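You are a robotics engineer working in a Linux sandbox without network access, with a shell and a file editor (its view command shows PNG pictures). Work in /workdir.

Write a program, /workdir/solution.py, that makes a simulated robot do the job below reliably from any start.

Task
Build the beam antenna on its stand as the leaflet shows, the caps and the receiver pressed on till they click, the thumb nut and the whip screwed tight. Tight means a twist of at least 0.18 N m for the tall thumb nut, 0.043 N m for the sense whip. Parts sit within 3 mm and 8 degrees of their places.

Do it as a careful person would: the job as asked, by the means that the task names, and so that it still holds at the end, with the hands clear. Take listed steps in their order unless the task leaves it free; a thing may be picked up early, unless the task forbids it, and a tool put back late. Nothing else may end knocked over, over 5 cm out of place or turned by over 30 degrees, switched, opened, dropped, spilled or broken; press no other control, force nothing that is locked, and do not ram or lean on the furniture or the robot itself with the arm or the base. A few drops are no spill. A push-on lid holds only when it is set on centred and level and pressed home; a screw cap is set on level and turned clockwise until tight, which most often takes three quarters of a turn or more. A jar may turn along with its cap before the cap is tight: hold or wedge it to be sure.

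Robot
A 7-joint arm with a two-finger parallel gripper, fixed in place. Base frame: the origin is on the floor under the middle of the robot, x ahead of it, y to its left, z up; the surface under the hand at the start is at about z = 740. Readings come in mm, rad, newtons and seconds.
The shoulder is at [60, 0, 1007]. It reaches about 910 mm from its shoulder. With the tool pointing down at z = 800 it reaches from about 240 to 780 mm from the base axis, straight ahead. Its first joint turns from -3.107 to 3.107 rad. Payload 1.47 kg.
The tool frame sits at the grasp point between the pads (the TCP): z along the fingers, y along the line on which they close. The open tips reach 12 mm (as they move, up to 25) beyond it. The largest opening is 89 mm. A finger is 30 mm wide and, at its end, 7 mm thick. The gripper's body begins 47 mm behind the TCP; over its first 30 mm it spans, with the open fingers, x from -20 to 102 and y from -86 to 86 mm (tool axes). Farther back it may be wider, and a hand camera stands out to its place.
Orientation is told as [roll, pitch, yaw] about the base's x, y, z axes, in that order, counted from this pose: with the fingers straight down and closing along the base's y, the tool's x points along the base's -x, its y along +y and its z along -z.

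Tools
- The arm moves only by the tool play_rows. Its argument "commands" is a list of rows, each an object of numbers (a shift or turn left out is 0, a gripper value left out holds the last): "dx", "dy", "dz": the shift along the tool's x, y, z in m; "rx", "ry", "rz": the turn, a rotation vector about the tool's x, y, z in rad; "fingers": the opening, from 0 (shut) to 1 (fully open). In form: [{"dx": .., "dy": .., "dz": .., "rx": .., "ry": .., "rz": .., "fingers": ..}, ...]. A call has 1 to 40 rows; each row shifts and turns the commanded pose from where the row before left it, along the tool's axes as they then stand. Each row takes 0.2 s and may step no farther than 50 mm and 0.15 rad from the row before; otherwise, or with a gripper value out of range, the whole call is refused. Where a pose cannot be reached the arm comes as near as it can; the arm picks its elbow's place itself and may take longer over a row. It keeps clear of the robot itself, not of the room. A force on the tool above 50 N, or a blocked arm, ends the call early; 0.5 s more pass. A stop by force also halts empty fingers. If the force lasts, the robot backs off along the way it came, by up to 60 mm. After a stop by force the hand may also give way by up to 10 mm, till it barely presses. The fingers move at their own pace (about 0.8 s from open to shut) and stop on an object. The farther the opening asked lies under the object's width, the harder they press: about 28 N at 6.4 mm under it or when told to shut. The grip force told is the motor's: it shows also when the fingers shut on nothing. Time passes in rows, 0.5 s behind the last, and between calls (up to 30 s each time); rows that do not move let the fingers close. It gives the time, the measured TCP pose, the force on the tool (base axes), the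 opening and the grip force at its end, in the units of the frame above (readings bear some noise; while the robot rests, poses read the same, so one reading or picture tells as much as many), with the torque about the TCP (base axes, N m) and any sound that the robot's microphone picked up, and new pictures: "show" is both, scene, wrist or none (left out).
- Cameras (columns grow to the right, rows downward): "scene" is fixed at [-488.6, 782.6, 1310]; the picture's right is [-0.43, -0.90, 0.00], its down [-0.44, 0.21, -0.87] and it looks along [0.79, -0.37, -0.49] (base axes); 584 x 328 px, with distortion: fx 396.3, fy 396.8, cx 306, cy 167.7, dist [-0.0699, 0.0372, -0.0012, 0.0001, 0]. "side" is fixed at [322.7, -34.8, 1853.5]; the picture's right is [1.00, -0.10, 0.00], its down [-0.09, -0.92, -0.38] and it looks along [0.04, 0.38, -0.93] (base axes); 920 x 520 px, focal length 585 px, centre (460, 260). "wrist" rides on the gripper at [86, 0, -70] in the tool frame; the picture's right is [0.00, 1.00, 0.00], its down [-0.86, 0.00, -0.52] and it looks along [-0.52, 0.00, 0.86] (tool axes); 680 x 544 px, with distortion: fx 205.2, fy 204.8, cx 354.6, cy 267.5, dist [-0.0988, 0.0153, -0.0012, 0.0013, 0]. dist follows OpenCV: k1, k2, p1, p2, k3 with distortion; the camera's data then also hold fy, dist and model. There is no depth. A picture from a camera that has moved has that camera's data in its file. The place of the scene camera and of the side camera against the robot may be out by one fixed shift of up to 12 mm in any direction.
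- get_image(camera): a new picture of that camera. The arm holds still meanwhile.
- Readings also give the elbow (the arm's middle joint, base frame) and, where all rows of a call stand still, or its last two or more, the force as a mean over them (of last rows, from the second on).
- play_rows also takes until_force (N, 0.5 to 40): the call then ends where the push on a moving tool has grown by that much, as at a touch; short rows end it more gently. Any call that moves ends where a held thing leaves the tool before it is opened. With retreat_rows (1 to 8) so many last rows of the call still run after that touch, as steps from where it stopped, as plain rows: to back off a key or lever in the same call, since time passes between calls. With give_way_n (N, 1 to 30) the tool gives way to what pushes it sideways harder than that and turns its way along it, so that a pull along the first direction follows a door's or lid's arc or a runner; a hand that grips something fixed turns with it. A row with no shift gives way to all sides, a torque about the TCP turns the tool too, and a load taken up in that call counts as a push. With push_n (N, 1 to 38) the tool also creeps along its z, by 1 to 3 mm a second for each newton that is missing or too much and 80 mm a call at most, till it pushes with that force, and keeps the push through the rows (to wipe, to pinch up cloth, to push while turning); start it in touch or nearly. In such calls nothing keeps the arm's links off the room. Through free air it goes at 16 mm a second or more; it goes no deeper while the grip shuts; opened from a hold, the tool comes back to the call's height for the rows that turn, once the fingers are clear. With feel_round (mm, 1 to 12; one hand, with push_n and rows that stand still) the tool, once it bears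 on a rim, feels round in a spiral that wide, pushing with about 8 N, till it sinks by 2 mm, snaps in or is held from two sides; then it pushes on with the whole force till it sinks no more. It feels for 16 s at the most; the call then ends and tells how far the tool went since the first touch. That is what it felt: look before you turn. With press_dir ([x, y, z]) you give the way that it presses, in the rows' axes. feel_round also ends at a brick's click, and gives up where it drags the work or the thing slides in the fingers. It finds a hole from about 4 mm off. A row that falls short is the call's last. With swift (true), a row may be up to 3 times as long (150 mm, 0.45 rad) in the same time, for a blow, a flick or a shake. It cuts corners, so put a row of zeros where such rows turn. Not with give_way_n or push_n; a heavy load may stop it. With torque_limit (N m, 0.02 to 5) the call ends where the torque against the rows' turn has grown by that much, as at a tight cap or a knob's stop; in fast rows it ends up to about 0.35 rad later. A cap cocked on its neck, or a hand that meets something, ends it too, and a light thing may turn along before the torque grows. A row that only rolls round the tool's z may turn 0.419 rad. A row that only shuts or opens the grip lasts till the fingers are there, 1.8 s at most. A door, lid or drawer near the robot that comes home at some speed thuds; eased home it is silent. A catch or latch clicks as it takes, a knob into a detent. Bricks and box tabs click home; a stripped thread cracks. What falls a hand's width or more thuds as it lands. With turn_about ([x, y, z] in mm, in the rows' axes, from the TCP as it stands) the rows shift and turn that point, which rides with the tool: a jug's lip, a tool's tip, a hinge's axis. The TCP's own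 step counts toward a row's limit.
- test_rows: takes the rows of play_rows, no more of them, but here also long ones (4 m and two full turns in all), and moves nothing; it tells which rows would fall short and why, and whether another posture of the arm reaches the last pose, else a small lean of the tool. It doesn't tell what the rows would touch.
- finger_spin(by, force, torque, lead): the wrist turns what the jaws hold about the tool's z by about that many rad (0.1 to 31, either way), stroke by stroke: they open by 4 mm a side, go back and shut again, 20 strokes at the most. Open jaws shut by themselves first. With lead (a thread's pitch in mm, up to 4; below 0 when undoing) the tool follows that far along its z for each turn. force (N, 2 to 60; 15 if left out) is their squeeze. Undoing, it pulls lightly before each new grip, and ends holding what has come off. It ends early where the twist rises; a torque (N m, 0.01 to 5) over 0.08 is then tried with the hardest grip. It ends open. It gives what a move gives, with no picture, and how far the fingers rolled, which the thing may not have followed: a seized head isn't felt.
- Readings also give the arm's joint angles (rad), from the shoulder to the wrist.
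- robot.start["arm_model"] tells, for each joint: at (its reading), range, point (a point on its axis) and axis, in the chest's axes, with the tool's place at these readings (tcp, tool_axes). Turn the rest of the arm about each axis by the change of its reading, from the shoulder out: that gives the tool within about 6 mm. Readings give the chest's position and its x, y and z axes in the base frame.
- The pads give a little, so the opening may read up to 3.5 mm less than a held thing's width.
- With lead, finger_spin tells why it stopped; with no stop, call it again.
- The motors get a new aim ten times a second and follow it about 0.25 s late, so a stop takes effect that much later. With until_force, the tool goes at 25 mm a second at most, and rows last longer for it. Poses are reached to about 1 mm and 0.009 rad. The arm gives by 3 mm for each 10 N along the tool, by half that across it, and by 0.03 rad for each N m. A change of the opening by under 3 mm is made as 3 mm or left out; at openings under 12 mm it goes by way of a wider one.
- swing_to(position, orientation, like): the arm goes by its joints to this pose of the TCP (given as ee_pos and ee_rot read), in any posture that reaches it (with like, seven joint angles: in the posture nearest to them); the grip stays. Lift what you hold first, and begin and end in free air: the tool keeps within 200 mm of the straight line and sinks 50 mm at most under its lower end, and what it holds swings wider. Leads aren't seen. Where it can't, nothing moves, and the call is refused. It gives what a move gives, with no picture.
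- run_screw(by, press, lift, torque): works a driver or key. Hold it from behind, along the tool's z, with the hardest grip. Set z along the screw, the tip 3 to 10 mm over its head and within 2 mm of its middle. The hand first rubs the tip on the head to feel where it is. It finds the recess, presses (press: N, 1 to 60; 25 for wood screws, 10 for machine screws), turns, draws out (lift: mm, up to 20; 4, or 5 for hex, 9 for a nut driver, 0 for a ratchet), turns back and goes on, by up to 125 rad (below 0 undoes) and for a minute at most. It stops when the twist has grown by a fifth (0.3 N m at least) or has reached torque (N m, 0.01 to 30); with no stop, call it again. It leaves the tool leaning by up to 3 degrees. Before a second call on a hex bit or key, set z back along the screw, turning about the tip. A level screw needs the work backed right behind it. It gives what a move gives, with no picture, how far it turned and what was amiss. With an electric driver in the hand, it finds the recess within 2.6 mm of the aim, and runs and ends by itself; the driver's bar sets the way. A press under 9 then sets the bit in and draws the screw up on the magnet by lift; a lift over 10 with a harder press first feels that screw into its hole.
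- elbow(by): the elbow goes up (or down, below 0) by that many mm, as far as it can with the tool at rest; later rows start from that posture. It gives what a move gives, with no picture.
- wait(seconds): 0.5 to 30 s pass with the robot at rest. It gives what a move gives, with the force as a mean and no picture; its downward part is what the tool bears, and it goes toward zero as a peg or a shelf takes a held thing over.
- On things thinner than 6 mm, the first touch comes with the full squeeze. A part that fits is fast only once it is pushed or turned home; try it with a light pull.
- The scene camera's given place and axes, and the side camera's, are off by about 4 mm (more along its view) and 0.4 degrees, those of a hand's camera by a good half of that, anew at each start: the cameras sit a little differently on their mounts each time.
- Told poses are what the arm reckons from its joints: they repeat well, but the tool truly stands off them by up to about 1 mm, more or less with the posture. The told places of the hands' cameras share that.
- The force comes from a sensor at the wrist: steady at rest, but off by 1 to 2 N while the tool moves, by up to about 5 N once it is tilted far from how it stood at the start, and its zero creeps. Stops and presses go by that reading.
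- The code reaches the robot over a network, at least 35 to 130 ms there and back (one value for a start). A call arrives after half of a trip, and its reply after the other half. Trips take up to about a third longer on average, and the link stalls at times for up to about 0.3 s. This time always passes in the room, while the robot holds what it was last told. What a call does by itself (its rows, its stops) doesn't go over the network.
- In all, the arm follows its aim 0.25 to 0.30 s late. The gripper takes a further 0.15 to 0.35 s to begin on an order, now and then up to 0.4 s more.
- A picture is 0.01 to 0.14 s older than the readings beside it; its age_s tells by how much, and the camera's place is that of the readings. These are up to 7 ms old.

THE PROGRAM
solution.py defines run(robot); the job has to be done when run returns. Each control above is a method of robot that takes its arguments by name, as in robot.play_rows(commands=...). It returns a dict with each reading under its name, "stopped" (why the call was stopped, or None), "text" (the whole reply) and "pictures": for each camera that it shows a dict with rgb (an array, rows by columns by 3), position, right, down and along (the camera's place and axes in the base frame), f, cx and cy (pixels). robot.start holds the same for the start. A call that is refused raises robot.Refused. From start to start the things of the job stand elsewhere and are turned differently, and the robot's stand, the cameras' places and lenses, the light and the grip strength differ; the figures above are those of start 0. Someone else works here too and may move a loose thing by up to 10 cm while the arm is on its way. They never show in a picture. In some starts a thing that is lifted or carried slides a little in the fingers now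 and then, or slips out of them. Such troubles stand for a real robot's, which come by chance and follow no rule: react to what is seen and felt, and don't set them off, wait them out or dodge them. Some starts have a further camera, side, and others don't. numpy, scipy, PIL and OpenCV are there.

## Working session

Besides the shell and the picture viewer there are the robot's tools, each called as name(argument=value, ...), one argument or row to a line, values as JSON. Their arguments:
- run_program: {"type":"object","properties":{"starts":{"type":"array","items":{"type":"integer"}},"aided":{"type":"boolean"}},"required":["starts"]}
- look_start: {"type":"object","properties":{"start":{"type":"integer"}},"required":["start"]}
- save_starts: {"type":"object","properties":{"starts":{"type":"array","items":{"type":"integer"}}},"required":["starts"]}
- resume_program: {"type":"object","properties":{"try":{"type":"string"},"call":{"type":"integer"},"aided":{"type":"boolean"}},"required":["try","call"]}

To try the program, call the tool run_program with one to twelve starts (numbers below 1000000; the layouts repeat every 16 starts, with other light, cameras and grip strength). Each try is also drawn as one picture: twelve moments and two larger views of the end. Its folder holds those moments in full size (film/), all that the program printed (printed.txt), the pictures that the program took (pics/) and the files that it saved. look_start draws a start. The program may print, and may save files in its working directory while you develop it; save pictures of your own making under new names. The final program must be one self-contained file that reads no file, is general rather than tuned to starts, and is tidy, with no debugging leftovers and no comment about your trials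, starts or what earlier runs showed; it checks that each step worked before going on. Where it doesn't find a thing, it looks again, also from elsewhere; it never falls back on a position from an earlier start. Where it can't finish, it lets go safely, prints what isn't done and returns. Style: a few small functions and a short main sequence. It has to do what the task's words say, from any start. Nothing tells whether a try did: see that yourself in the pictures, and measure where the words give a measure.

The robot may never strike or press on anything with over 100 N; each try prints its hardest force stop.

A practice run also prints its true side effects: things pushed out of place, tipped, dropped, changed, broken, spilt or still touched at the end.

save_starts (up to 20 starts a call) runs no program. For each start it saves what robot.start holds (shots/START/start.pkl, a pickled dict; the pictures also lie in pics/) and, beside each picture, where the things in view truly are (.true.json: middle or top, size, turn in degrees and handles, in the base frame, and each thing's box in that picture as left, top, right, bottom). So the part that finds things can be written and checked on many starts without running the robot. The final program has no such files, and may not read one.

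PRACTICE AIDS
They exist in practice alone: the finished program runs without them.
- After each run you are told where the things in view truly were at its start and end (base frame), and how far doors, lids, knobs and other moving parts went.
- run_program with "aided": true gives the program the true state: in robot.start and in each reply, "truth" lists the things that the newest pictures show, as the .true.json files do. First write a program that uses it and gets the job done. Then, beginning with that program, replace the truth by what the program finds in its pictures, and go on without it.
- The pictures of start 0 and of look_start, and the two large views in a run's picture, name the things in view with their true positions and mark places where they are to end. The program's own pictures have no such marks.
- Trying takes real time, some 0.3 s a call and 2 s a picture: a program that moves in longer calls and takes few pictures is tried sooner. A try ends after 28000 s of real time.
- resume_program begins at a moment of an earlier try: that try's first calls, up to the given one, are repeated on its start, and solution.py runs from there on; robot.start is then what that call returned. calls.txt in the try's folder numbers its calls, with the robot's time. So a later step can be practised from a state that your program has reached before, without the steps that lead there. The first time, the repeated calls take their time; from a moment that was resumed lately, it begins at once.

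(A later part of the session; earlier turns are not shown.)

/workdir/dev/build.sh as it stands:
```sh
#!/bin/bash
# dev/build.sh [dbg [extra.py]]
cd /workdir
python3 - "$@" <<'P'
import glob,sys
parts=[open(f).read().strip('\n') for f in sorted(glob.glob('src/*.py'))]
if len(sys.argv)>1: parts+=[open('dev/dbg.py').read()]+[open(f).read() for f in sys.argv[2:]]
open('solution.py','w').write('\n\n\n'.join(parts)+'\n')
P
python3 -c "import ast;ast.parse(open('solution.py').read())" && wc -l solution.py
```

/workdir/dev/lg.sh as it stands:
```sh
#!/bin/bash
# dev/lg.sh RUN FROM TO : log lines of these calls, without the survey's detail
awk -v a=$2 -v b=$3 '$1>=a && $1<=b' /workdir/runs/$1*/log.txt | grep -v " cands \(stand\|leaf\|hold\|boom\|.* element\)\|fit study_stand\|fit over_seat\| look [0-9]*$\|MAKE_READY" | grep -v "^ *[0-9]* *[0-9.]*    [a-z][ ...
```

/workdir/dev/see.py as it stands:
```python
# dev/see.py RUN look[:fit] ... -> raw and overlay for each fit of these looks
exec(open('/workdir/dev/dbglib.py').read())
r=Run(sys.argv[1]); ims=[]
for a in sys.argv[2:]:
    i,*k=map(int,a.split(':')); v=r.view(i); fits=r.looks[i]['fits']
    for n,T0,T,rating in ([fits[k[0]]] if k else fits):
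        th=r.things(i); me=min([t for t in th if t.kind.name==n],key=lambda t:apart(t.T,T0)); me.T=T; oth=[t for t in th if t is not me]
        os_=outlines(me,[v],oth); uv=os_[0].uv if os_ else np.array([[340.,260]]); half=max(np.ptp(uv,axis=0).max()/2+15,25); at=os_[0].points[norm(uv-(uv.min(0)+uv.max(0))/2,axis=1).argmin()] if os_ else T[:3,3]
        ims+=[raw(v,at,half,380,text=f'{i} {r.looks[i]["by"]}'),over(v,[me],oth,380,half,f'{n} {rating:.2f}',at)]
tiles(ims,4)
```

```bash
cd /workdir && dev/lg.sh 053_start127 160 178 | cut -c1-175; dev/lg.sh 053_start127 283 288 | cut -c1-175; grep -h "fit carry boom" runs/053*/log.txt | cut -c1-140; python3 dev/see.py 053_start127 $(grep -E "^ *178 .* look [0-9]+$" runs/053_start127/log.txt | awk '{print $NF}')
```

```text
160 . play_ n9 F3 [619.5 14.3 779.8] y119.7 t41.1 F [0.5 0.8 0.4] o 24.5 26.8 stopped in row 9: the force on the tool changed by as much as was aske
160 RELEASE
161 . play_ n1 o39 [619.4 14.3 779.7] y119.7 t41.1 F [0.3 0.7 0.1] o 38.8 0.1
162 . play_ n2 [620.1 13.9 824.5] y119.7 t41.1 F [ 0.5  0.6 -0.1] o 38.8 0.1
162 MOUNT_NEXT boom
162 GRASP boom[329.9 -166.3 740.3] y90.3 t0.6
163 . play_ n3 [619.7 14.1 905.4] y119.8 t41.1 F [ 0.3  0.7 -0.1] o 38.8 0.1
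164 . play_ n1 o30 [619.8 14.3 906.4] y119.7 t41.1 F [ 0.4  0.7 -0.1] o 29.7 0.0
165 . swing [330.3 -216.1 899.6] y90.2 t0.5 F [0.  0.1 0. ] o 29.7 0.1 [-0.63 -0.33 -0.04  2.57 -0.02  0.9  -2.23]
166 . play_ n3 [331.1 -216.9 813.3] y90.3 t0.6 F [0.  0.2 0. ] o 29.7 0.0
166 LOCATE boom[329.9 -166.3 740.3] y90.3 t0.6
167 . play_ n1 look [330.3 -215.7 813.1] y90.3 t0.6 F [-0.1  0.3 -0.1] o 29.7 0.0
167 search boom 0.69 [330.0 -166.7 740.3] y90.3 t0.5 moved [ 0.12 -0.38  0.02]
168 . play_ n1 [331.0 -216.7 813.1] y90.3 t0.6 F [-0.1  0.2 -0.1] o 29.7 0.1
169 . play_ n9 F4 [330.0 -216.6 768.1] y90.3 t0.6 F [0.  0.2 0. ] o 29.7 0.1
170 . play_ n1 o0 [330.0 -216.6 768.2] y90.3 t0.6 F [-0.4  0.3  0.6] o 16.1 26.8
170 plan width 16 grip [-49.9 0.0 27.9] y-0.0 t0.0 target [523.3 -109.8 790.7] y-89.7 t0.2
170 INSERT
170 CARRY
171 . play_ n2 [330.1 -216.7 818.2] y90.3 t0.6 F [ 0.   0.4 -1.3] o 16.1 27.1
172 . play_ n3 [329.6 -216.5 903.0] y90.3 t0.6 F [-0.1  0.3 -1.1] o 16.1 26.7
173 . swing [382.3 -193.0 906.7] y45.6 t0.6 F [-0.3  0.2 -1.5] o 16.1 26.6 [-0.5  -0.23 -0.04  2.47 -0.02  0.92 -1.32]
174 . swing [434.3 -160.1 908.1] y0.3 t0.6 F [-0.1  0.2 -1.4] o 16.1 26.9 [-0.42 -0.13  0.02  2.37 -0.01  0.91 -0.4 ]
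175 . swing [481.6 -115.0 907.0] y-44.6 t0.3 F [-0.1  0.2 -1.5] o 16.1 27.2 [-0.38 -0.04  0.12  2.26  0.    0.91  0.51]
176 . swing [523.4 -59.3 903.0] y-89.4 t0.2 F [-0.2  0.2 -1.4] o 16.1 26.6 [-0.3   0.07  0.17  2.16 -0.01  0.92  1.44]
177 . play_ n2 [523.1 -60.2 855.5] y-89.4 t0.2 F [ 0.  -0.2 -0.8] o 16.1 27.1
178 . play_ n1 look [522.9 -60.2 855.2] y-89.9 t0.2 F [ 0.  -0.2 -0.6] o 16.1 27.1
178 fit carry boom 0.44 [523.5 -109.6 820.4] y-89.8 t5.7 moved [ 0.43  0.54 -6.96] turned 5.8 
178 fit insert stand 0.60 [523.5 -108.9 740.3] y-89.9 t0.1 moved [0.02 0.86 0.34] turned 0.3 
283 . play_ n2 [517.8 -59.1 904.5] y-91.2 t7.0 F [ 0.   0.5 -1.6] o 16.1 27.0
284 . swing [478.1 -115.0 915.7] y-46.1 t5.7 F [ 0.1  0.8 -1.2] o 16.1 26.9 [-0.2  -0.06 -0.03  2.27 -0.13  0.94  0.66]
285 . swing [430.9 -160.5 923.0] y-1.1 t4.0 F [ 0.1  0.6 -1.4] o 16.1 27.4 [-0.36 -0.16 -0.02  2.35 -0.09  0.96 -0.3 ]
286 . swing [381.1 -193.5 927.7] y44.6 t2.5 F [ 0.1  0.7 -1.4] o 16.1 26.7 [-0.53 -0.27  0.01  2.44 -0.05  0.98 -1.27]
287 . swing [330.5 -216.9 929.3] y89.8 t0.4 F [ 0.   0.6 -1.2] o 16.1 27.0 [-0.63 -0.37 -0.04  2.52 -0.02  0.99 -2.22]
288 . play_ n40 F3 [329.3 -216.4 777.5] y90.4 t0.6 F [-0.3  0.8  0.2] o 16.1 26.8 stopped in row 39: the force on the tool changed by as much as was ask
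 192  328.8        fit carry boom 0.43 [523.1 139.6 826.6] y-89.5 t0.3 moved [ 0.12 -0.31 -0.44] turned 0.1 
 210  411.2        fit carry boom 0.40 [482.3 327.0 825.9] y-44.7 t0.9 moved [ 0.17 -0.41 -0.66] turned 0.6 
 218  407.9        fit carry boom 0.49 [573.4 188.8 826.5] y-89.3 t0.1 moved [ 0.15 -0.45 -0.39] turned 0.1 
 159  277.0        fit carry boom 0.51 [521.6 40.5 826.7] y-89.8 t0.5 moved [-0.61 -0.13 -0.61] turned 0.4 
 191  354.4        fit carry boom 0.49 [522.5 -60.5 827.9] y-89.9 t0.6 moved [-0.18 -0.13  0.11] turned 0.2 
 160  293.8        fit carry boom 0.43 [522.0 39.9 826.5] y-90.4 t0.5 moved [-0.44  0.39  0.1 ] turned 0.2 
 150  274.2        fit carry boom 0.55 [522.9 39.4 827.3] y-90.3 t0.7 moved [ 0.43 -0.18 -0.04] turned 0.4 
 178  316.1        fit carry boom 0.44 [523.5 -109.6 820.4] y-89.8 t5.7 moved [ 0.43  0.54 -6.96] turned 5.8 
 383  732.4        fit carry boom 0.42 [522.8 -107.9 823.5] y-89.8 t1.5 moved [ 0.06  1.39 -4.11] turned 1.5 
 193  343.9        fit carry boom 0.41 [448.0 432.9 827.4] y-45.3 t0.3 moved [ 0.7  -0.12  0.35] turned 0.3 
 208  386.7        fit carry boom 0.44 [521.8 38.7 826.7] y-90.0 t0.6 moved [-0.28 -0.56  0.16] turned 0.6 
 123  231.8        fit carry boom 0.53 [522.4 -60.7 827.2] y-90.1 t1.2 moved [0.01 0.17 0.6 ] turned 0.7 
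 156  291.0        fit carry boom 0.47 [447.1 363.0 827.4] y-44.6 t0.2 moved [ 0.04 -0.61  0.02] turned 0.2 
```

View /tmp/v.png

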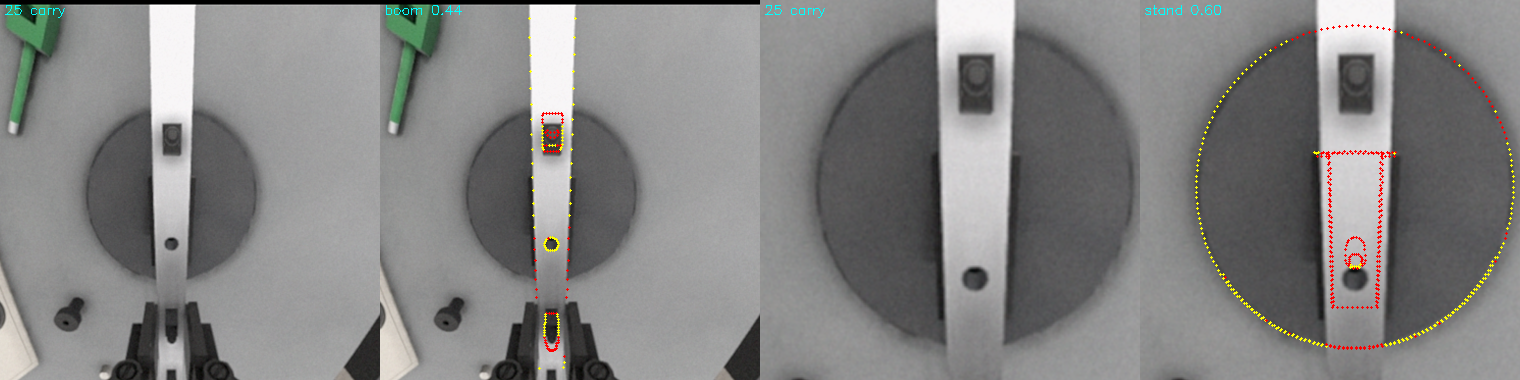

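```bash
cd /workdir && dev/build.sh && cmp solution.py bak/solution_clean_v5.py; diff bak/solution_clean_v3.py solution.py | grep '^[>]' | cut -c3-; grep -n "open(\|pickle\|truth\|import " solution.py | grep -v "arm.open\|def open"
```

```text
1525 solution.py
LOW = TABLE + 50                            # how high a load travels where the way is clear, so that it cannot fall far
def lifted(T, points, height=CARRY):
    """The pose raised so that the points it carries clear a height."""
    return shift(z=max(0, height - apply(T, points)[:, 2].min())) @ T
    def rise(self, points, height=CARRY):
        if apart(lifted(self.aim, points, height), self.aim) > 1:
            self.move(lifted(self.aim, points, height))

    def travel(self, T, relief, points, loaded):
        """Goes up and along till it is over a pose; with a load it keeps slow, and as low as the way allows."""
        linkage, top = self.linkage, self.linkage.posture(T, relief, points, spare=False)[1]
        if top is None:
        for first, last in loaded * [(LOW, LOW), (LOW, CARRY)] + [(CARRY, CARRY)]:
            self.rise(points, first)
            start, over = np.array(self.reply['joint angles']), lifted(T, points, last)
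            end = min(linkage.postures(over, 0), key=lambda q: norm(q - top), default=top)
            if min(linkage.clearance(q, relief, points) for q in np.linspace(start, end, 24)) > 15:
                break
        for q in linkage.route(start, end, relief, points, STRIDE if loaded else np.inf):
            self.swing(over if q is end else linkage.place(q)[0], q)
SLACK, SNUG = 14, 6                         # how much wider than a part the fingers open: as a rule, and if cramped
def in_reach(arm, part, plan, relief, *passed):
               for T in (part.T, plan.target, *passed))
    """Roomy places among the given points of the table, best first: handy, and far from edges and tall things."""
    room, sky, rim = (2 * cv2.distanceTransform(np.uint8(mask), cv2.DIST_L2, 3)
                      for mask in (taken.heights[0] == TABLE, taken.heights[0] < TABLE + 62, inside))
    worth = np.minimum(room, 75) + np.minimum(sky, 180) / (8 if part.kind.round else 4) + np.minimum(rim, 160) / 4
    worth -= norm(cells - part.T[:2, 3], axis=2) / 25 + ((norm(cells, axis=2) - 520) / 45) ** 2
    worth = (200 + worth) * (rim > 8) * (room > 32)
def ways_out(points, directions, things, relief, margin, lift=0):
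    """Level shifts, shortest first, along which the lifted points touch nothing till they are in the open."""
    ways = []
    for direction in directions:
        for way in np.outer(range(0, 240, 10), direction):
            if any(thing.touches(points + way + lift * Z, 1.5) for thing in things):
                break
            if relief.clearance(points + way, margin) > 0:
                ways.append(way)
                break
    return [pose(way) for way in sorted(ways, key=norm)]


    """A plan to draw a part into the open, with the shift that the hand slides in from and the lift on the way."""
    if relief.top(part.body(part.T), max(margin, 24)) == 0:
        if plan := best_pads(part, grip, width, places, part.T, bare)[1]:
            hand, ahead = apply(part.T @ plan.grip, hand_points(width + SNUG)), np.cross(Z, (part.T @ grip)[:3, 1])
            load, around = np.vstack([hand, part.body(shift(z=1) @ part.T)]), np.array(headings(np.eye(4)))[:, :3, :3]
            for way_in, lift in product(ways_out(hand, (ahead, -ahead), [part, *others], relief, 4)[:1], (2, 20)):
                for way in ways_out(load, around @ ahead, others, relief, margin, lift):
                    plan.target = way @ part.T
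                    if apart(plan.target, part.T) and in_reach(arm, part, plan, relief, way_in @ part.T):
                        return plan, way_in, lift
        self.arm.travel(T, Relief(self.besides(self.held)), self.load(), loaded=self.held is not None)
def draw_out(job, part, plan, way_in, lift):
    """Slides the hand in to a part that cannot be lifted where it lies, and draws it into the open."""
    arm.open(plan.width + SNUG)
    job.travel(way_in @ part.T @ plan.grip)
    arm.feel(shift(z=2) @ way_in @ part.T @ plan.grip, 10, 4)
    hold = part.T @ plan.grip
    outside = way_in @ hold
        if arm.feel(hold, 5, 3) < 4:
            outside, part.T = way @ hold, way @ part.T
            arm.move(shift(z=lift) @ hold, 10)
            arm.move(shift(z=lift) @ outside, 10)
        arm.feel(shift(z=1) @ outside, 5, 6)
    job.plan = plan
    release(job, SNUG)
        elif drawing := first_found(plan_drawing_out(arm, part, job.besides(part), margin) for margin in (50, 24, 6)):
            draw_out(job, part, *drawing)
7:from collections import Counter
8:from dataclasses import dataclass, replace
9:from functools import lru_cache
10:from itertools import combinations, product
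12:import cv2
13:import numpy as np
14:from numpy.linalg import inv, norm
15:from scipy.spatial import ConvexHull
16:from scipy.spatial.transform import Rotation
```

run_program(
  starts=[132,133,134,135,136,137,138,139,140,141,142,143],
)

```text
start 132: the program ran to its end; ended at 1134 s after 605 calls; force stops 0; side effects: none; picture: runs/054_start132/film.png
truly, at the start (base frame, mm): antenna boom middle [393.0, 53.0, 759.0], turned 95.0 degrees; blue antenna element middle [533.0, -124.0, 747.0], turned 142.0 degrees; red antenna element middle [301.0, -432.0, 747.0], turned 26.0 degrees; orange antenna element middle [699.0, -268.0, 747.0], turned -80.0 degrees; yellow antenna element middle [435.0, -320.0, 747.0], turned -15.0 degrees; green antenna element middle [526.0, -340.0, 747.0], turned 16.0 degrees; purple antenna element middle [321.0, -121.0, 747.0], turned -7.0 degrees; tall thumb nut middle [325.0, 157.0, 751.0], turned -63.0 degrees; push cap middle [294.0, 495.0, 747.0], turned -42.0 degrees; push cap middle [317.0, -8.0, 747.0], turned -73.0 degrees; push cap middle [522.0, 184.0, 747.0], turned -22.0 degrees; push cap middle [441.0, 311.0, 747.0], turned -2.0 degrees; push cap middle [569.0, 188.0, 747.0], turned 37.0 degrees; push cap middle [294.0, 315.0, 747.0], turned 172.0 degrees; signal receiver middle [510.0, 275.0, 756.0], turned -123.0 degrees; sense whip middle [508.0, 529.0, 747.0], turned 40.0 degrees
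truly, at the end (base frame, mm): antenna boom middle [523.0, 57.0, 809.0], turned -89.0 degrees; blue antenna element middle [521.0, 191.0, 813.0], turned 91.0 degrees; red antenna element middle [522.0, 138.0, 813.0], turned 91.0 degrees; orange antenna element middle [522.0, 85.0, 813.0], turned -89.0 degrees; yellow antenna element middle [523.0, -3.0, 813.0], turned 90.0 degrees; green antenna element middle [524.0, -69.0, 813.0], turned 91.0 degrees; purple antenna element middle [525.0, -135.0, 813.0], turned 91.0 degrees; tall thumb nut middle [523.0, 40.0, 823.0], turned 165.0 degrees; push cap middle [521.0, 191.0, 828.0], turned -42.0 degrees; push cap middle [524.0, -69.0, 828.0], turned -43.0 degrees; push cap middle [525.0, -135.0, 828.0], turned -111.0 degrees; push cap middle [522.0, 85.0, 828.0], turned -16.0 degrees; push cap middle [523.0, -3.0, 828.0], turned 8.0 degrees; push cap middle [522.0, 138.0, 828.0], turned -158.0 degrees; signal receiver middle [520.0, 245.0, 831.0], turned -89.0 degrees; sense whip middle [520.0, 254.0, 875.0], turned 149.0 degrees
The antenna is built.

start 133: the program ran to its end; ended at 1140 s after 625 calls; force stops 0; side effects: none; picture: runs/054_start133/film.png
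truly, at the start (base frame, mm): antenna boom middle [347.0, -30.0, 759.0], turned 80.0 degrees; blue antenna element middle [544.0, -191.0, 747.0], turned -92.0 degrees; red antenna element middle [309.0, -390.0, 747.0], turned 24.0 degrees; orange antenna element middle [804.0, -197.0, 747.0], turned 132.0 degrees; yellow antenna element middle [417.0, -391.0, 747.0], turned 167.0 degrees; green antenna element middle [627.0, -350.0, 747.0], turned -176.0 degrees; purple antenna element middle [521.0, -106.0, 747.0], turned 53.0 degrees; tall thumb nut middle [369.0, 472.0, 751.0], turned -85.0 degrees; push cap middle [345.0, 553.0, 747.0], turned -115.0 degrees; push cap middle [402.0, 356.0, 747.0], turned 130.0 degrees; push cap middle [557.0, 209.0, 747.0], turned 24.0 degrees; push cap middle [556.0, 287.0, 747.0], turned 101.0 degrees; push cap middle [620.0, 374.0, 747.0], turned -169.0 degrees; push cap middle [643.0, 466.0, 747.0], turned 177.0 degrees; signal receiver middle [429.0, 297.0, 758.0], turned -39.0 degrees; sense whip middle [550.0, 479.0, 747.0], turned -167.0 degrees
truly, at the end (base frame, mm): antenna boom middle [523.0, 56.0, 809.0], turned -90.0 degrees; blue antenna element middle [523.0, 190.0, 813.0], turned -90.0 degrees; red antenna element middle [523.0, 137.0, 813.0], turned 90.0 degrees; orange antenna element middle [523.0, 84.0, 813.0], turned 90.0 degrees; yellow antenna element middle [523.0, -4.0, 813.0], turned -90.0 degrees; green antenna element middle [524.0, -70.0, 813.0], turned -90.0 degrees; purple antenna element middle [524.0, -136.0, 813.0], turned 90.0 degrees; tall thumb nut middle [523.0, 40.0, 823.0], turned 43.0 degrees; push cap middle [523.0, 190.0, 828.0], turned -114.0 degrees; push cap middle [523.0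, -4.0, 828.0], turned 130.0 degrees; push cap middle [524.0, -70.0, 828.0], turned 39.0 degrees; push cap middle [524.0, -136.0, 828.0], turned 56.0 degrees; push cap middle [523.0, 84.0, 828.0], turned 176.0 degrees; push cap middle [523.0, 137.0, 828.0], turned -153.0 degrees; signal receiver middle [522.0, 244.0, 831.0], turned -90.0 degrees; sense whip middle [522.0, 253.0, 875.0], turned -80.0 degrees
The antenna is built.

start 134: the program ran to its end; ended at 1352 s after 686 calls; force stops 0; side effects: none; picture: runs/054_start134/film.png
truly, at the start (base frame, mm): antenna boom middle [306.0, 233.0, 759.0], turned 130.0 degrees; blue antenna element middle [808.0, 297.0, 747.0], turned 52.0 degrees; red antenna element middle [611.0, 156.0, 747.0], turned -139.0 degrees; orange antenna element middle [406.0, 250.0, 747.0], turned 40.0 degrees; yellow antenna element middle [569.0, 107.0, 747.0], turned 43.0 degrees; green antenna element middle [533.0, 353.0, 747.0], turned -175.0 degrees; purple antenna element middle [676.0, 244.0, 747.0], turned -159.0 degrees; tall thumb nut middle [269.0, 703.0, 751.0], turned 65.0 degrees; push cap middle [3.0, 619.0, 747.0], turned -158.0 degrees; push cap middle [175.0, 775.0, 747.0], turned 70.0 degrees; push cap middle [476.0, 500.0, 747.0], turned -65.0 degrees; push cap middle [258.0, 390.0, 747.0], turned -150.0 degrees; push cap middle [95.0, 393.0, 747.0], turned -10.0 degrees; push cap middle [265.0, 509.0, 747.0], turned 51.0 degrees; signal receiver middle [162.0, 646.0, 760.0], turned -44.0 degrees; sense whip middle [66.0, 666.0, 747.0], turned -64.0 degrees
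truly, at the end (base frame, mm): antenna boom middle [365.0, 445.0, 809.0], turned -45.0 degrees; blue antenna element middle [270.0, 540.0, 813.0], turned -45.0 degrees; red antenna element middle [308.0, 503.0, 813.0], turned -45.0 degrees; orange antenna element middle [345.0, 465.0, 813.0], turned -45.0 degrees; yellow antenna element middle [408.0, 403.0, 813.0], turned 135.0 degrees; green antenna element middle [455.0, 357.0, 813.0], turned 135.0 degrees; purple antenna element middle [502.0, 310.0, 813.0], turned 135.0 degrees; tall thumb nut middle [377.0, 434.0, 823.0], turned -159.0 degrees; push cap middle [308.0, 502.0, 828.0], turned -127.0 degrees; push cap middle [408.0, 403.0, 828.0], turned 56.0 degrees; push cap middle [502.0, 310.0, 828.0], turned -140.0 degrees; push cap middle [455.0, 357.0, 828.0], turned 29.0 degrees; push cap middle [345.0, 465.0, 828.0], turned -10.0 degrees; push cap middle [270.0, 540.0, 828.0], turned 94.0 degrees; signal receiver middle [232.0, 578.0, 831.0], turned -45.0 degrees; sense whip middle [225.0, 584.0, 875.0], turned -177.0 degrees
Starting the step anew: the held thing left the tool; the commanded pose is now the measured one
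Starting the step anew: stopped in row 2: the held thing left the tool; the commanded pose is now the measured one
The antenna is built.

start 135: the program ran to its end; ended at 1160 s after 603 calls; force stops 0; side effects: none; picture: runs/054_start135/film.png
truly, at the start (base frame, mm): antenna boom middle [338.0, 228.0, 759.0], turned -47.0 degrees; blue antenna element middle [535.0, 270.0, 747.0], turned -24.0 degrees; red antenna element middle [496.0, 132.0, 747.0], turned 42.0 degrees; orange antenna element middle [726.0, 195.0, 747.0], turned 45.0 degrees; yellow antenna element middle [798.0, 286.0, 747.0], turned 70.0 degrees; green antenna element middle [698.0, 68.0, 747.0], turned -170.0 degrees; purple antenna element middle [561.0, -24.0, 747.0], turned 91.0 degrees; tall thumb nut middle [255.0, 243.0, 751.0], turned 33.0 degrees; push cap middle [89.0, 423.0, 747.0], turned 45.0 degrees; push cap middle [260.0, 403.0, 747.0], turned -123.0 degrees; push cap middle [259.0, 482.0, 747.0], turned -132.0 degrees; push cap middle [-94.0, 607.0, 747.0], turned -43.0 degrees; push cap middle [44.0, 519.0, 747.0], turned -144.0 degrees; push cap middle [361.0, 539.0, 747.0], turned -61.0 degrees; signal receiver middle [66.0, 666.0, 760.0], turned 1.0 degrees; sense whip middle [-1.0, 591.0, 747.0], turned -176.0 degrees
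truly, at the end (base frame, mm): antenna boom middle [401.0, 410.0, 809.0], turned -45.0 degrees; blue antenna element middle [307.0, 505.0, 813.0], turned -45.0 degrees; red antenna element middle [344.0, 468.0, 813.0], turned 135.0 degrees; orange antenna element middle [381.0, 430.0, 813.0], turned 135.0 degrees; yellow antenna element middle [443.0, 367.0, 813.0], turned 135.0 degrees; green antenna element middle [490.0, 321.0, 813.0], turned 135.0 degrees; purple antenna element middle [536.0, 274.0, 813.0], turned 135.0 degrees; tall thumb nut middle [412.0, 398.0, 823.0], turned -99.0 degrees; push cap middle [381.0, 430.0, 828.0], turned 44.0 degrees; push cap middle [489.0, 321.0, 828.0], turned 177.0 degrees; push cap middle [536.0, 274.0, 828.0], turned 108.0 degrees; push cap middle [306.0, 505.0, 828.0], turned -13.0 degrees; push cap middle [344.0, 467.0, 828.0], turned -145.0 degrees; push cap middle [443.0, 367.0, 828.0], turned -2.0 degrees; signal receiver middle [268.0, 543.0, 831.0], turned -45.0 degrees; sense whip middle [262.0, 550.0, 875.0], turned 168.0 degrees
The antenna is built.

start 136: the program ran to its end; ended at 1355 s after 702 calls; force stops 0; side effects: none; picture: runs/054_start136/film.png
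truly, at the start (base frame, mm): antenna boom middle [417.0, 116.0, 759.0], turned -92.0 degrees; blue antenna element middle [638.0, -279.0, 747.0], turned -87.0 degrees; red antenna element middle [535.0, -29.0, 747.0], turned -88.0 degrees; orange antenna element middle [816.0, -124.0, 747.0], turned 98.0 degrees; yellow antenna element middle [378.0, -223.0, 747.0], turned -16.0 degrees; green antenna element middle [535.0, -140.0, 747.0], turned 164.0 degrees; purple antenna element middle [323.0, 38.0, 747.0], turned -38.0 degrees; tall thumb nut middle [574.0, 346.0, 751.0], turned -82.0 degrees; push cap middle [536.0, 619.0, 747.0], turned 146.0 degrees; push cap middle [388.0, 590.0, 747.0], turned -175.0 degrees; push cap middle [488.0, 357.0, 747.0], turned -75.0 degrees; push cap middle [454.0, 573.0, 747.0], turned 167.0 degrees; push cap middle [434.0, 407.0, 747.0], turned -147.0 degrees; push cap middle [731.0, 552.0, 747.0], turned -115.0 degrees; signal receiver middle [551.0, 269.0, 756.0], turned -105.0 degrees; sense whip middle [370.0, 534.0, 747.0], turned -4.0 degrees
truly, at the end (base frame, mm): antenna boom middle [523.0, 156.0, 809.0], turned -90.0 degrees; blue antenna element middle [523.0, 290.0, 813.0], turned -90.0 degrees; red antenna element middle [523.0, 237.0, 813.0], turned -90.0 degrees; orange antenna element middle [523.0, 184.0, 813.0], turned 90.0 degrees; yellow antenna element middle [523.0, 96.0, 813.0], turned -90.0 degrees; green antenna element middle [524.0, 30.0, 813.0], turned -90.0 degrees; purple antenna element middle [524.0, -36.0, 813.0], turned -90.0 degrees; tall thumb nut middle [523.0, 140.0, 823.0], turned -176.0 degrees; push cap middle [523.0, 184.0, 828.0], turned -168.0 degrees; push cap middle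 [523.0, 290.0, 828.0], turned -174.0 degrees; push cap middle [523.0, 30.0, 828.0], turned -46.0 degrees; push cap middle [523.0, 237.0, 828.0], turned 167.0 degrees; push cap middle [523.0, 96.0, 828.0], turned -162.0 degrees; push cap middle [523.0, -36.0, 828.0], turned 126.0 degrees; signal receiver middle [523.0, 344.0, 831.0], turned -90.0 degrees; sense whip middle [523.0, 353.0, 875.0], turned -104.0 degrees
Starting the step anew: the held thing left the tool; the commanded pose is now the measured one
Starting the step anew: stopped in row 2: the held thing left the tool; the commanded pose is now the measured one
The antenna is built.

start 137: the program ran to its end; ended at 1106 s after 585 calls; force stops 0; side effects: none; picture: runs/054_start137/film.png
truly, at the start (base frame, mm): antenna boom middle [303.0, 205.0, 759.0], turned 145.0 degrees; blue antenna element middle [716.0, 45.0, 747.0], turned 53.0 degrees; red antenna element middle [549.0, -65.0, 747.0], turned 45.0 degrees; orange antenna element middle [831.0, 171.0, 747.0], turned -174.0 degrees; yellow antenna element middle [683.0, 3.0, 747.0], turned 47.0 degrees; green antenna element middle [649.0, 253.0, 747.0], turned -10.0 degrees; purple antenna element middle [626.0, -56.0, 747.0], turned 45.0 degrees; tall thumb nut middle [143.0, 487.0, 751.0], turned 163.0 degrees; push cap middle [60.0, 542.0, 747.0], turned 130.0 degrees; push cap middle [114.0, 415.0, 747.0], turned 114.0 degrees; push cap middle [45.0, 621.0, 747.0], turned 29.0 degrees; push cap middle [398.0, 410.0, 747.0], turned 31.0 degrees; push cap middle [326.0, 353.0, 747.0], turned 153.0 degrees; push cap middle [357.0, 594.0, 747.0], turned 37.0 degrees; signal receiver middle [45.0, 476.0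, 756.0], turned 173.0 degrees; sense whip middle [213.0, 420.0, 747.0], turned 89.0 degrees
truly, at the end (base frame, mm): antenna boom middle [471.0, 339.0, 809.0], turned -46.0 degrees; blue antenna element middle [378.0, 435.0, 813.0], turned 134.0 degrees; red antenna element middle [415.0, 397.0, 813.0], turned 134.0 degrees; orange antenna element middle [452.0, 359.0, 813.0], turned -46.0 degrees; yellow antenna element middle [513.0, 296.0, 813.0], turned 134.0 degrees; green antenna element middle [559.0, 249.0, 813.0], turned -46.0 degrees; purple antenna element middle [605.0, 202.0, 813.0], turned 134.0 degrees; tall thumb nut middle [482.0, 327.0, 823.0], turned 0.0 degrees; push cap middle [415.0, 397.0, 828.0], turned 129.0 degrees; push cap middle [452.0, 359.0, 828.0], turned 114.0 degrees; push cap middle [378.0, 435.0, 828.0], turned 28.0 degrees; push cap middle [605.0, 201.0, 828.0], turned -165.0 degrees; push cap middle [513.0, 296.0, 828.0], turned 121.0 degrees; push cap middle [559.0, 249.0, 828.0], turned 36.0 degrees; signal receiver middle [340.0, 474.0, 831.0], turned -46.0 degrees; sense whip middle [334.0, 481.0, 875.0], turned 159.0 degrees
The antenna is built.

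start 138: the program ran to its end; ended at 1272 s after 664 calls; force stops 0; side effects: none; picture: runs/054_start138/film.png
truly, at the start (base frame, mm): antenna boom middle [362.0, 195.0, 759.0], turned 100.0 degrees; blue antenna element middle [582.0, 18.0, 747.0], turned 76.0 degrees; red antenna element middle [464.0, 110.0, 747.0], turned 179.0 degrees; orange antenna element middle [761.0, -121.0, 747.0], turned 51.0 degrees; yellow antenna element middle [505.0, -185.0, 747.0], turned 15.0 degrees; green antenna element middle [610.0, -106.0, 747.0], turned 4.0 degrees; purple antenna element middle [419.0, -135.0, 747.0], turned 9.0 degrees; tall thumb nut middle [487.0, 606.0, 751.0], turned -99.0 degrees; push cap middle [598.0, 367.0, 747.0], turned 91.0 degrees; push cap middle [349.0, 633.0, 747.0], turned -57.0 degrees; push cap middle [361.0, 545.0, 747.0], turned 27.0 degrees; push cap middle [465.0, 293.0, 747.0], turned -17.0 degrees; push cap middle [583.0, 448.0, 747.0], turned 89.0 degrees; push cap middle [698.0, 361.0, 747.0], turned 131.0 degrees; signal receiver middle [648.0, 396.0, 756.0], turned 91.0 degrees; sense whip middle [566.0, 307.0, 747.0], turned -76.0 degrees
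truly, at the end (base frame, mm): antenna boom middle [573.0, 207.0, 809.0], turned -90.0 degrees; blue antenna element middle [574.0, 341.0, 813.0], turned 90.0 degrees; red antenna element middle [574.0, 288.0, 813.0], turned 90.0 degrees; orange antenna element middle [574.0, 235.0, 813.0], turned 90.0 degrees; yellow antenna element middle [573.0, 146.0, 813.0], turned 90.0 degrees; green antenna element middle [573.0, 80.0, 813.0], turned 90.0 degrees; purple antenna element middle [573.0, 15.0, 813.0], turned 90.0 degrees; tall thumb nut middle [573.0, 190.0, 823.0], turned 0.0 degrees; push cap middle [573.0, 15.0, 828.0], turned 31.0 degrees; push cap middle [574.0, 341.0, 828.0], turned -34.0 degrees; push cap middle [574.0, 288.0, 828.0], turned 3.0 degrees; push cap middle [573.0, 81.0, 828.0], turned 163.0 degrees; push cap middle [573.0, 235.0, 828.0], turned 44.0 degrees; push cap middle [573.0, 147.0, 828.0], turned 101.0 degrees; signal receiver middle [574.0, 395.0, 831.0], turned -90.0 degrees; sense whip middle [574.0, 404.0, 875.0], turned 54.0 degrees
The antenna is built.

start 139: the program ran to its end; ended at 1104 s after 583 calls; force stops 0; side effects: none; picture: runs/054_start139/film.png
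truly, at the start (base frame, mm): antenna boom middle [371.0, 16.0, 759.0], turned -87.0 degrees; blue antenna element middle [547.0, -297.0, 747.0], turned 30.0 degrees; red antenna element middle [303.0, -263.0, 747.0], turned -7.0 degrees; orange antenna element middle [664.0, -346.0, 747.0], turned -11.0 degrees; yellow antenna element middle [436.0, -344.0, 747.0], turned -14.0 degrees; green antenna element middle [473.0, -122.0, 747.0], turned 136.0 degrees; purple antenna element middle [367.0, -298.0, 747.0], turned 0.0 degrees; tall thumb nut middle [296.0, 349.0, 751.0], turned 179.0 degrees; push cap middle [311.0, 175.0, 747.0], turned 41.0 degrees; push cap middle [452.0, 263.0, 747.0], turned 116.0 degrees; push cap middle [529.0, 164.0, 747.0], turned -71.0 degrees; push cap middle [500.0, 567.0, 747.0], turned 20.0 degrees; push cap middle [373.0, 398.0, 747.0], turned -95.0 degrees; push cap middle [423.0, 155.0, 747.0], turned 75.0 degrees; signal receiver middle [639.0, 280.0, 756.0], turned -62.0 degrees; sense whip middle [435.0, 322.0, 747.0], turned 41.0 degrees
truly, at the end (base frame, mm): antenna boom middle [523.0, 56.0, 809.0], turned -90.0 degrees; blue antenna element middle [522.0, 190.0, 813.0], turned 91.0 degrees; red antenna element middle [522.0, 137.0, 813.0], turned 90.0 degrees; orange antenna element middle [523.0, 84.0, 813.0], turned 90.0 degrees; yellow antenna element middle [523.0, -4.0, 813.0], turned 90.0 degrees; green antenna element middle [524.0, -70.0, 813.0], turned 90.0 degrees; purple antenna element middle [524.0, -135.0, 813.0], turned 90.0 degrees; tall thumb nut middle [523.0, 40.0, 823.0], turned 166.0 degrees; push cap middle [524.0, -70.0, 828.0], turned 71.0 degrees; push cap middle [523.0, -4.0, 828.0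], turned -4.0 degrees; push cap middle [524.0, -136.0, 828.0], turned -161.0 degrees; push cap middle [522.0, 190.0, 828.0], turned 50.0 degrees; push cap middle [522.0, 137.0, 828.0], turned -65.0 degrees; push cap middle [522.0, 84.0, 828.0], turned 45.0 degrees; signal receiver middle [521.0, 244.0, 831.0], turned -90.0 degrees; sense whip middle [521.0, 253.0, 875.0], turned 120.0 degrees
The antenna is built.

start 140: the program ran to its end; ended at 1282 s after 653 calls; force stops 0; side effects: none; picture: runs/054_start140/film.png
truly, at the start (base frame, mm): antenna boom middle [376.0, -86.0, 759.0], turned -91.0 degrees; blue antenna element middle [519.0, -448.0, 747.0], turned -151.0 degrees; red antenna element middle [310.0, -444.0, 747.0], turned -9.0 degrees; orange antenna element middle [605.0, -455.0, 747.0], turned -177.0 degrees; yellow antenna element middle [283.0, -201.0, 747.0], turned -36.0 degrees; green antenna element middle [555.0, -264.0, 747.0], turned -117.0 degrees; purple antenna element middle [397.0, -413.0, 747.0], turned -15.0 degrees; tall thumb nut middle [427.0, 163.0, 751.0], turned -35.0 degrees; push cap middle [433.0, 267.0, 747.0], turned 106.0 degrees; push cap middle [380.0, 211.0, 747.0], turned -70.0 degrees; push cap middle [540.0, 40.0, 747.0], turned 40.0 degrees; push cap middle [364.0, 305.0, 747.0], turned -81.0 degrees; push cap middle [294.0, 241.0, 747.0], turned 122.0 degrees; push cap middle [630.0, -26.0, 747.0], turned 19.0 degrees; signal receiver middle [434.0, 378.0, 756.0], turned 85.0 degrees; sense whip middle [296.0, 158.0, 747.0], turned -37.0 degrees
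truly, at the end (base frame, mm): antenna boom middle [523.0, -44.0, 809.0], turned -90.0 degrees; blue antenna element middle [522.0, 90.0, 813.0], turned -89.0 degrees; red antenna element middle [522.0, 37.0, 813.0], turned 91.0 degrees; orange antenna element middle [523.0, -16.0, 813.0], turned -90.0 degrees; yellow antenna element middle [523.0, -104.0, 813.0], turned -90.0 degrees; green antenna element middle [523.0, -170.0, 813.0], turned -90.0 degrees; purple antenna element middle [524.0, -236.0, 813.0], turned 90.0 degrees; tall thumb nut middle [523.0, -60.0, 823.0], turned 43.0 degrees; push cap middle [523.0, -104.0, 828.0], turned 136.0 degrees; push cap middle [524.0, -170.0, 828.0], turned -70.0 degrees; push cap middle [523.0, -16.0, 828.0], turned 131.0 degrees; push cap middle [522.0, 90.0, 828.0], turned 82.0 degrees; push cap middle [522.0, 37.0, 828.0], turned 123.0 degrees; push cap middle [524.0, -236.0, 828.0], turned 46.0 degrees; signal receiver middle [521.0, 144.0, 831.0], turned -89.0 degrees; sense whip middle [521.0, 153.0, 875.0], turned 166.0 degrees
Starting the step anew: the cap does not sit right in the fingers
Starting the step anew: stopped in row 2: the held thing left the tool; the commanded pose is now the measured one
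The antenna is built.

start 141: the program ran to its end; ended at 1310 s after 731 calls; force stops 0; side effects: none; picture: runs/054_start141/film.png
truly, at the start (base frame, mm): antenna boom middle [272.0, 109.0, 759.0], turned -94.0 degrees; blue antenna element middle [537.0, -319.0, 747.0], turned 17.0 degrees; red antenna element middle [321.0, -356.0, 747.0], turned 11.0 degrees; orange antenna element middle [802.0, -317.0, 747.0], turned -100.0 degrees; yellow antenna element middle [481.0, -164.0, 747.0], turned -98.0 degrees; green antenna element middle [609.0, -184.0, 747.0], turned 3.0 degrees; purple antenna element middle [457.0, -288.0, 747.0], turned 3.0 degrees; tall thumb nut middle [433.0, 425.0, 751.0], turned -138.0 degrees; push cap middle [382.0, 341.0, 747.0], turned -39.0 degrees; push cap middle [503.0, 158.0, 747.0], turned -81.0 degrees; push cap middle [672.0, 381.0, 747.0], turned 173.0 degrees; push cap middle [459.0, 308.0, 747.0], turned -74.0 degrees; push cap middle [435.0, 358.0, 747.0], turned 102.0 degrees; push cap middle [325.0, 121.0, 747.0], turned 179.0 degrees; signal receiver middle [612.0, 258.0, 756.0], turned -85.0 degrees; sense whip middle [515.0, 221.0, 747.0], turned -91.0 degrees
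truly, at the end (base frame, mm): antenna boom middle [523.0, 56.0, 809.0], turned -90.0 degrees; blue antenna element middle [522.0, 190.0, 813.0], turned 90.0 degrees; red antenna element middle [523.0, 137.0, 813.0], turned 90.0 degrees; orange antenna element middle [523.0, 84.0, 813.0], turned -90.0 degrees; yellow antenna element middle [523.0, -3.0, 813.0], turned 90.0 degrees; green antenna element middle [524.0, -69.0, 813.0], turned 90.0 degrees; purple antenna element middle [524.0, -135.0, 813.0], turned 90.0 degrees; tall thumb nut middle [523.0, 40.0, 823.0], turned -176.0 degrees; push cap middle [522.0, 190.0, 828.0], turned -38.0 degrees; push cap middle [524.0, -70.0, 828.0], turned -80.0 degrees; push cap middle [523.0, -4.0, 828.0], turned 159.0 degrees; push cap middle [523.0, 84.0, 828.0], turned -89.0 degrees; push cap middle [523.0, 137.0, 828.0], turned 133.0 degrees; push cap middle [524.0, -136.0, 828.0], turned 149.0 degrees; signal receiver middle [522.0, 244.0, 831.0], turned -90.0 degrees; sense whip middle [522.0, 253.0, 875.0], turned -103.0 degrees
Starting the step anew: the receiver does not go on
The antenna is built.

start 142: the program ran to its end; ended at 1234 s after 667 calls; force stops 0; side effects: none; picture: runs/054_start142/film.png
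truly, at the start (base frame, mm): antenna boom middle [350.0, 20.0, 759.0], turned -91.0 degrees; blue antenna element middle [424.0, -173.0, 747.0], turned 7.0 degrees; red antenna element middle [291.0, -306.0, 747.0], turned -169.0 degrees; orange antenna element middle [631.0, -98.0, 747.0], turned 175.0 degrees; yellow antenna element middle [523.0, -121.0, 747.0], turned 47.0 degrees; green antenna element middle [684.0, -375.0, 747.0], turned -4.0 degrees; purple antenna element middle [457.0, -385.0, 747.0], turned -139.0 degrees; tall thumb nut middle [558.0, 191.0, 751.0], turned 128.0 degrees; push cap middle [654.0, 396.0, 747.0], turned 0.0 degrees; push cap middle [285.0, 181.0, 747.0], turned 45.0 degrees; push cap middle [401.0, 200.0, 747.0], turned 79.0 degrees; push cap middle [380.0, 371.0, 747.0], turned 57.0 degrees; push cap middle [500.0, 288.0, 747.0], turned 8.0 degrees; push cap middle [349.0, 452.0, 747.0], turned 86.0 degrees; signal receiver middle [531.0, 438.0, 760.0], turned 10.0 degrees; sense whip middle [445.0, 387.0, 747.0], turned 107.0 degrees
truly, at the end (base frame, mm): antenna boom middle [523.0, 56.0, 809.0], turned -90.0 degrees; blue antenna element middle [524.0, 190.0, 813.0], turned 90.0 degrees; red antenna element middle [524.0, 137.0, 813.0], turned -90.0 degrees; orange antenna element middle [523.0, 84.0, 813.0], turned 90.0 degrees; yellow antenna element middle [523.0, -4.0, 813.0], turned 90.0 degrees; green antenna element middle [523.0, -70.0, 813.0], turned 90.0 degrees; purple antenna element middle [523.0, -136.0, 813.0], turned -90.0 degrees; tall thumb nut middle [523.0, 40.0, 823.0], turned -166.0 degrees; push cap middle [522.0, -136.0, 828.0], turned -90.0 degrees; push cap middle [523.0, 84.0,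 828.0], turned 45.0 degrees; push cap middle [523.0, -70.0, 828.0], turned -71.0 degrees; push cap middle [523.0, 137.0, 828.0], turned 87.0 degrees; push cap middle [523.0, -4.0, 828.0], turned -52.0 degrees; push cap middle [523.0, 190.0, 828.0], turned 86.0 degrees; signal receiver middle [524.0, 244.0, 831.0], turned -90.0 degrees; sense whip middle [524.0, 253.0, 875.0], turned -118.0 degrees
Starting the step anew: the held thing left the tool; the commanded pose is now the measured one
The antenna is built.

start 143: the program ran to its end; ended at 1670 s after 854 calls; force stops 0; side effects: none; picture: runs/054_start143/film.png
truly, at the start (base frame, mm): antenna boom middle [330.0, -182.0, 759.0], turned 90.0 degrees; blue antenna element middle [480.0, -481.0, 747.0], turned -164.0 degrees; red antenna element middle [353.0, -491.0, 747.0], turned 151.0 degrees; orange antenna element middle [647.0, -525.0, 747.0], turned -157.0 degrees; yellow antenna element middle [441.0, -356.0, 747.0], turned -85.0 degrees; green antenna element middle [750.0, -385.0, 747.0], turned -112.0 degrees; purple antenna element middle [561.0, -277.0, 747.0], turned -82.0 degrees; tall thumb nut middle [622.0, -6.0, 751.0], turned -6.0 degrees; push cap middle [391.0, 273.0, 747.0], turned 38.0 degrees; push cap middle [674.0, 302.0, 747.0], turned -67.0 degrees; push cap middle [293.0, 200.0, 747.0], turned 13.0 degrees; push cap middle [470.0, 188.0, 747.0], turned 43.0 degrees; push cap middle [491.0, 89.0, 747.0], turned 46.0 degrees; push cap middle [583.0, 89.0, 747.0], turned -162.0 degrees; signal receiver middle [657.0, 168.0, 756.0], turned 79.0 degrees; sense whip middle [315.0, 82.0, 747.0], turned 66.0 degrees
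truly, at the end (base frame, mm): antenna boom middle [523.0, -93.0, 809.0], turned -90.0 degrees; blue antenna element middle [523.0, 40.0, 813.0], turned -90.0 degrees; red antenna element middle [523.0, -13.0, 813.0], turned 90.0 degrees; orange antenna element middle [523.0, -66.0, 813.0], turned -90.0 degrees; yellow antenna element middle [523.0, -153.0, 813.0], turned -90.0 degrees; green antenna element middle [524.0, -219.0, 813.0], turned 90.0 degrees; purple antenna element middle [524.0, -285.0, 813.0], turned -90.0 degrees; tall thumb nut middle [523.0, -110.0, 823.0], turned 133.0 degrees; push cap middle [523.0, -12.0, 828.0], turned 38.0 degrees; push cap middle [522.0, 41.0, 828.0], turned -67.0 degrees; push cap middle [523.0, -65.0, 828.0], turned 43.0 degrees; push cap middle [523.0, -153.0, 828.0], turned 28.0 degrees; push cap middle [524.0, -285.0, 828.0], turned 0.0 degrees; push cap middle [524.0, -219.0, 828.0], turned -178.0 degrees; signal receiver middle [522.0, 95.0, 831.0], turned -90.0 degrees; sense whip middle [522.0, 104.0, 875.0], turned 55.0 degrees
Starting the step anew: the receiver met something on its way down
Starting the step anew: stopped in row 2: the held thing left the tool; the commanded pose is now the measured one
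Starting the step anew: the receiver does not sit on its seat
Starting the step anew: there is no way to take the receiver
The antenna is built.
```

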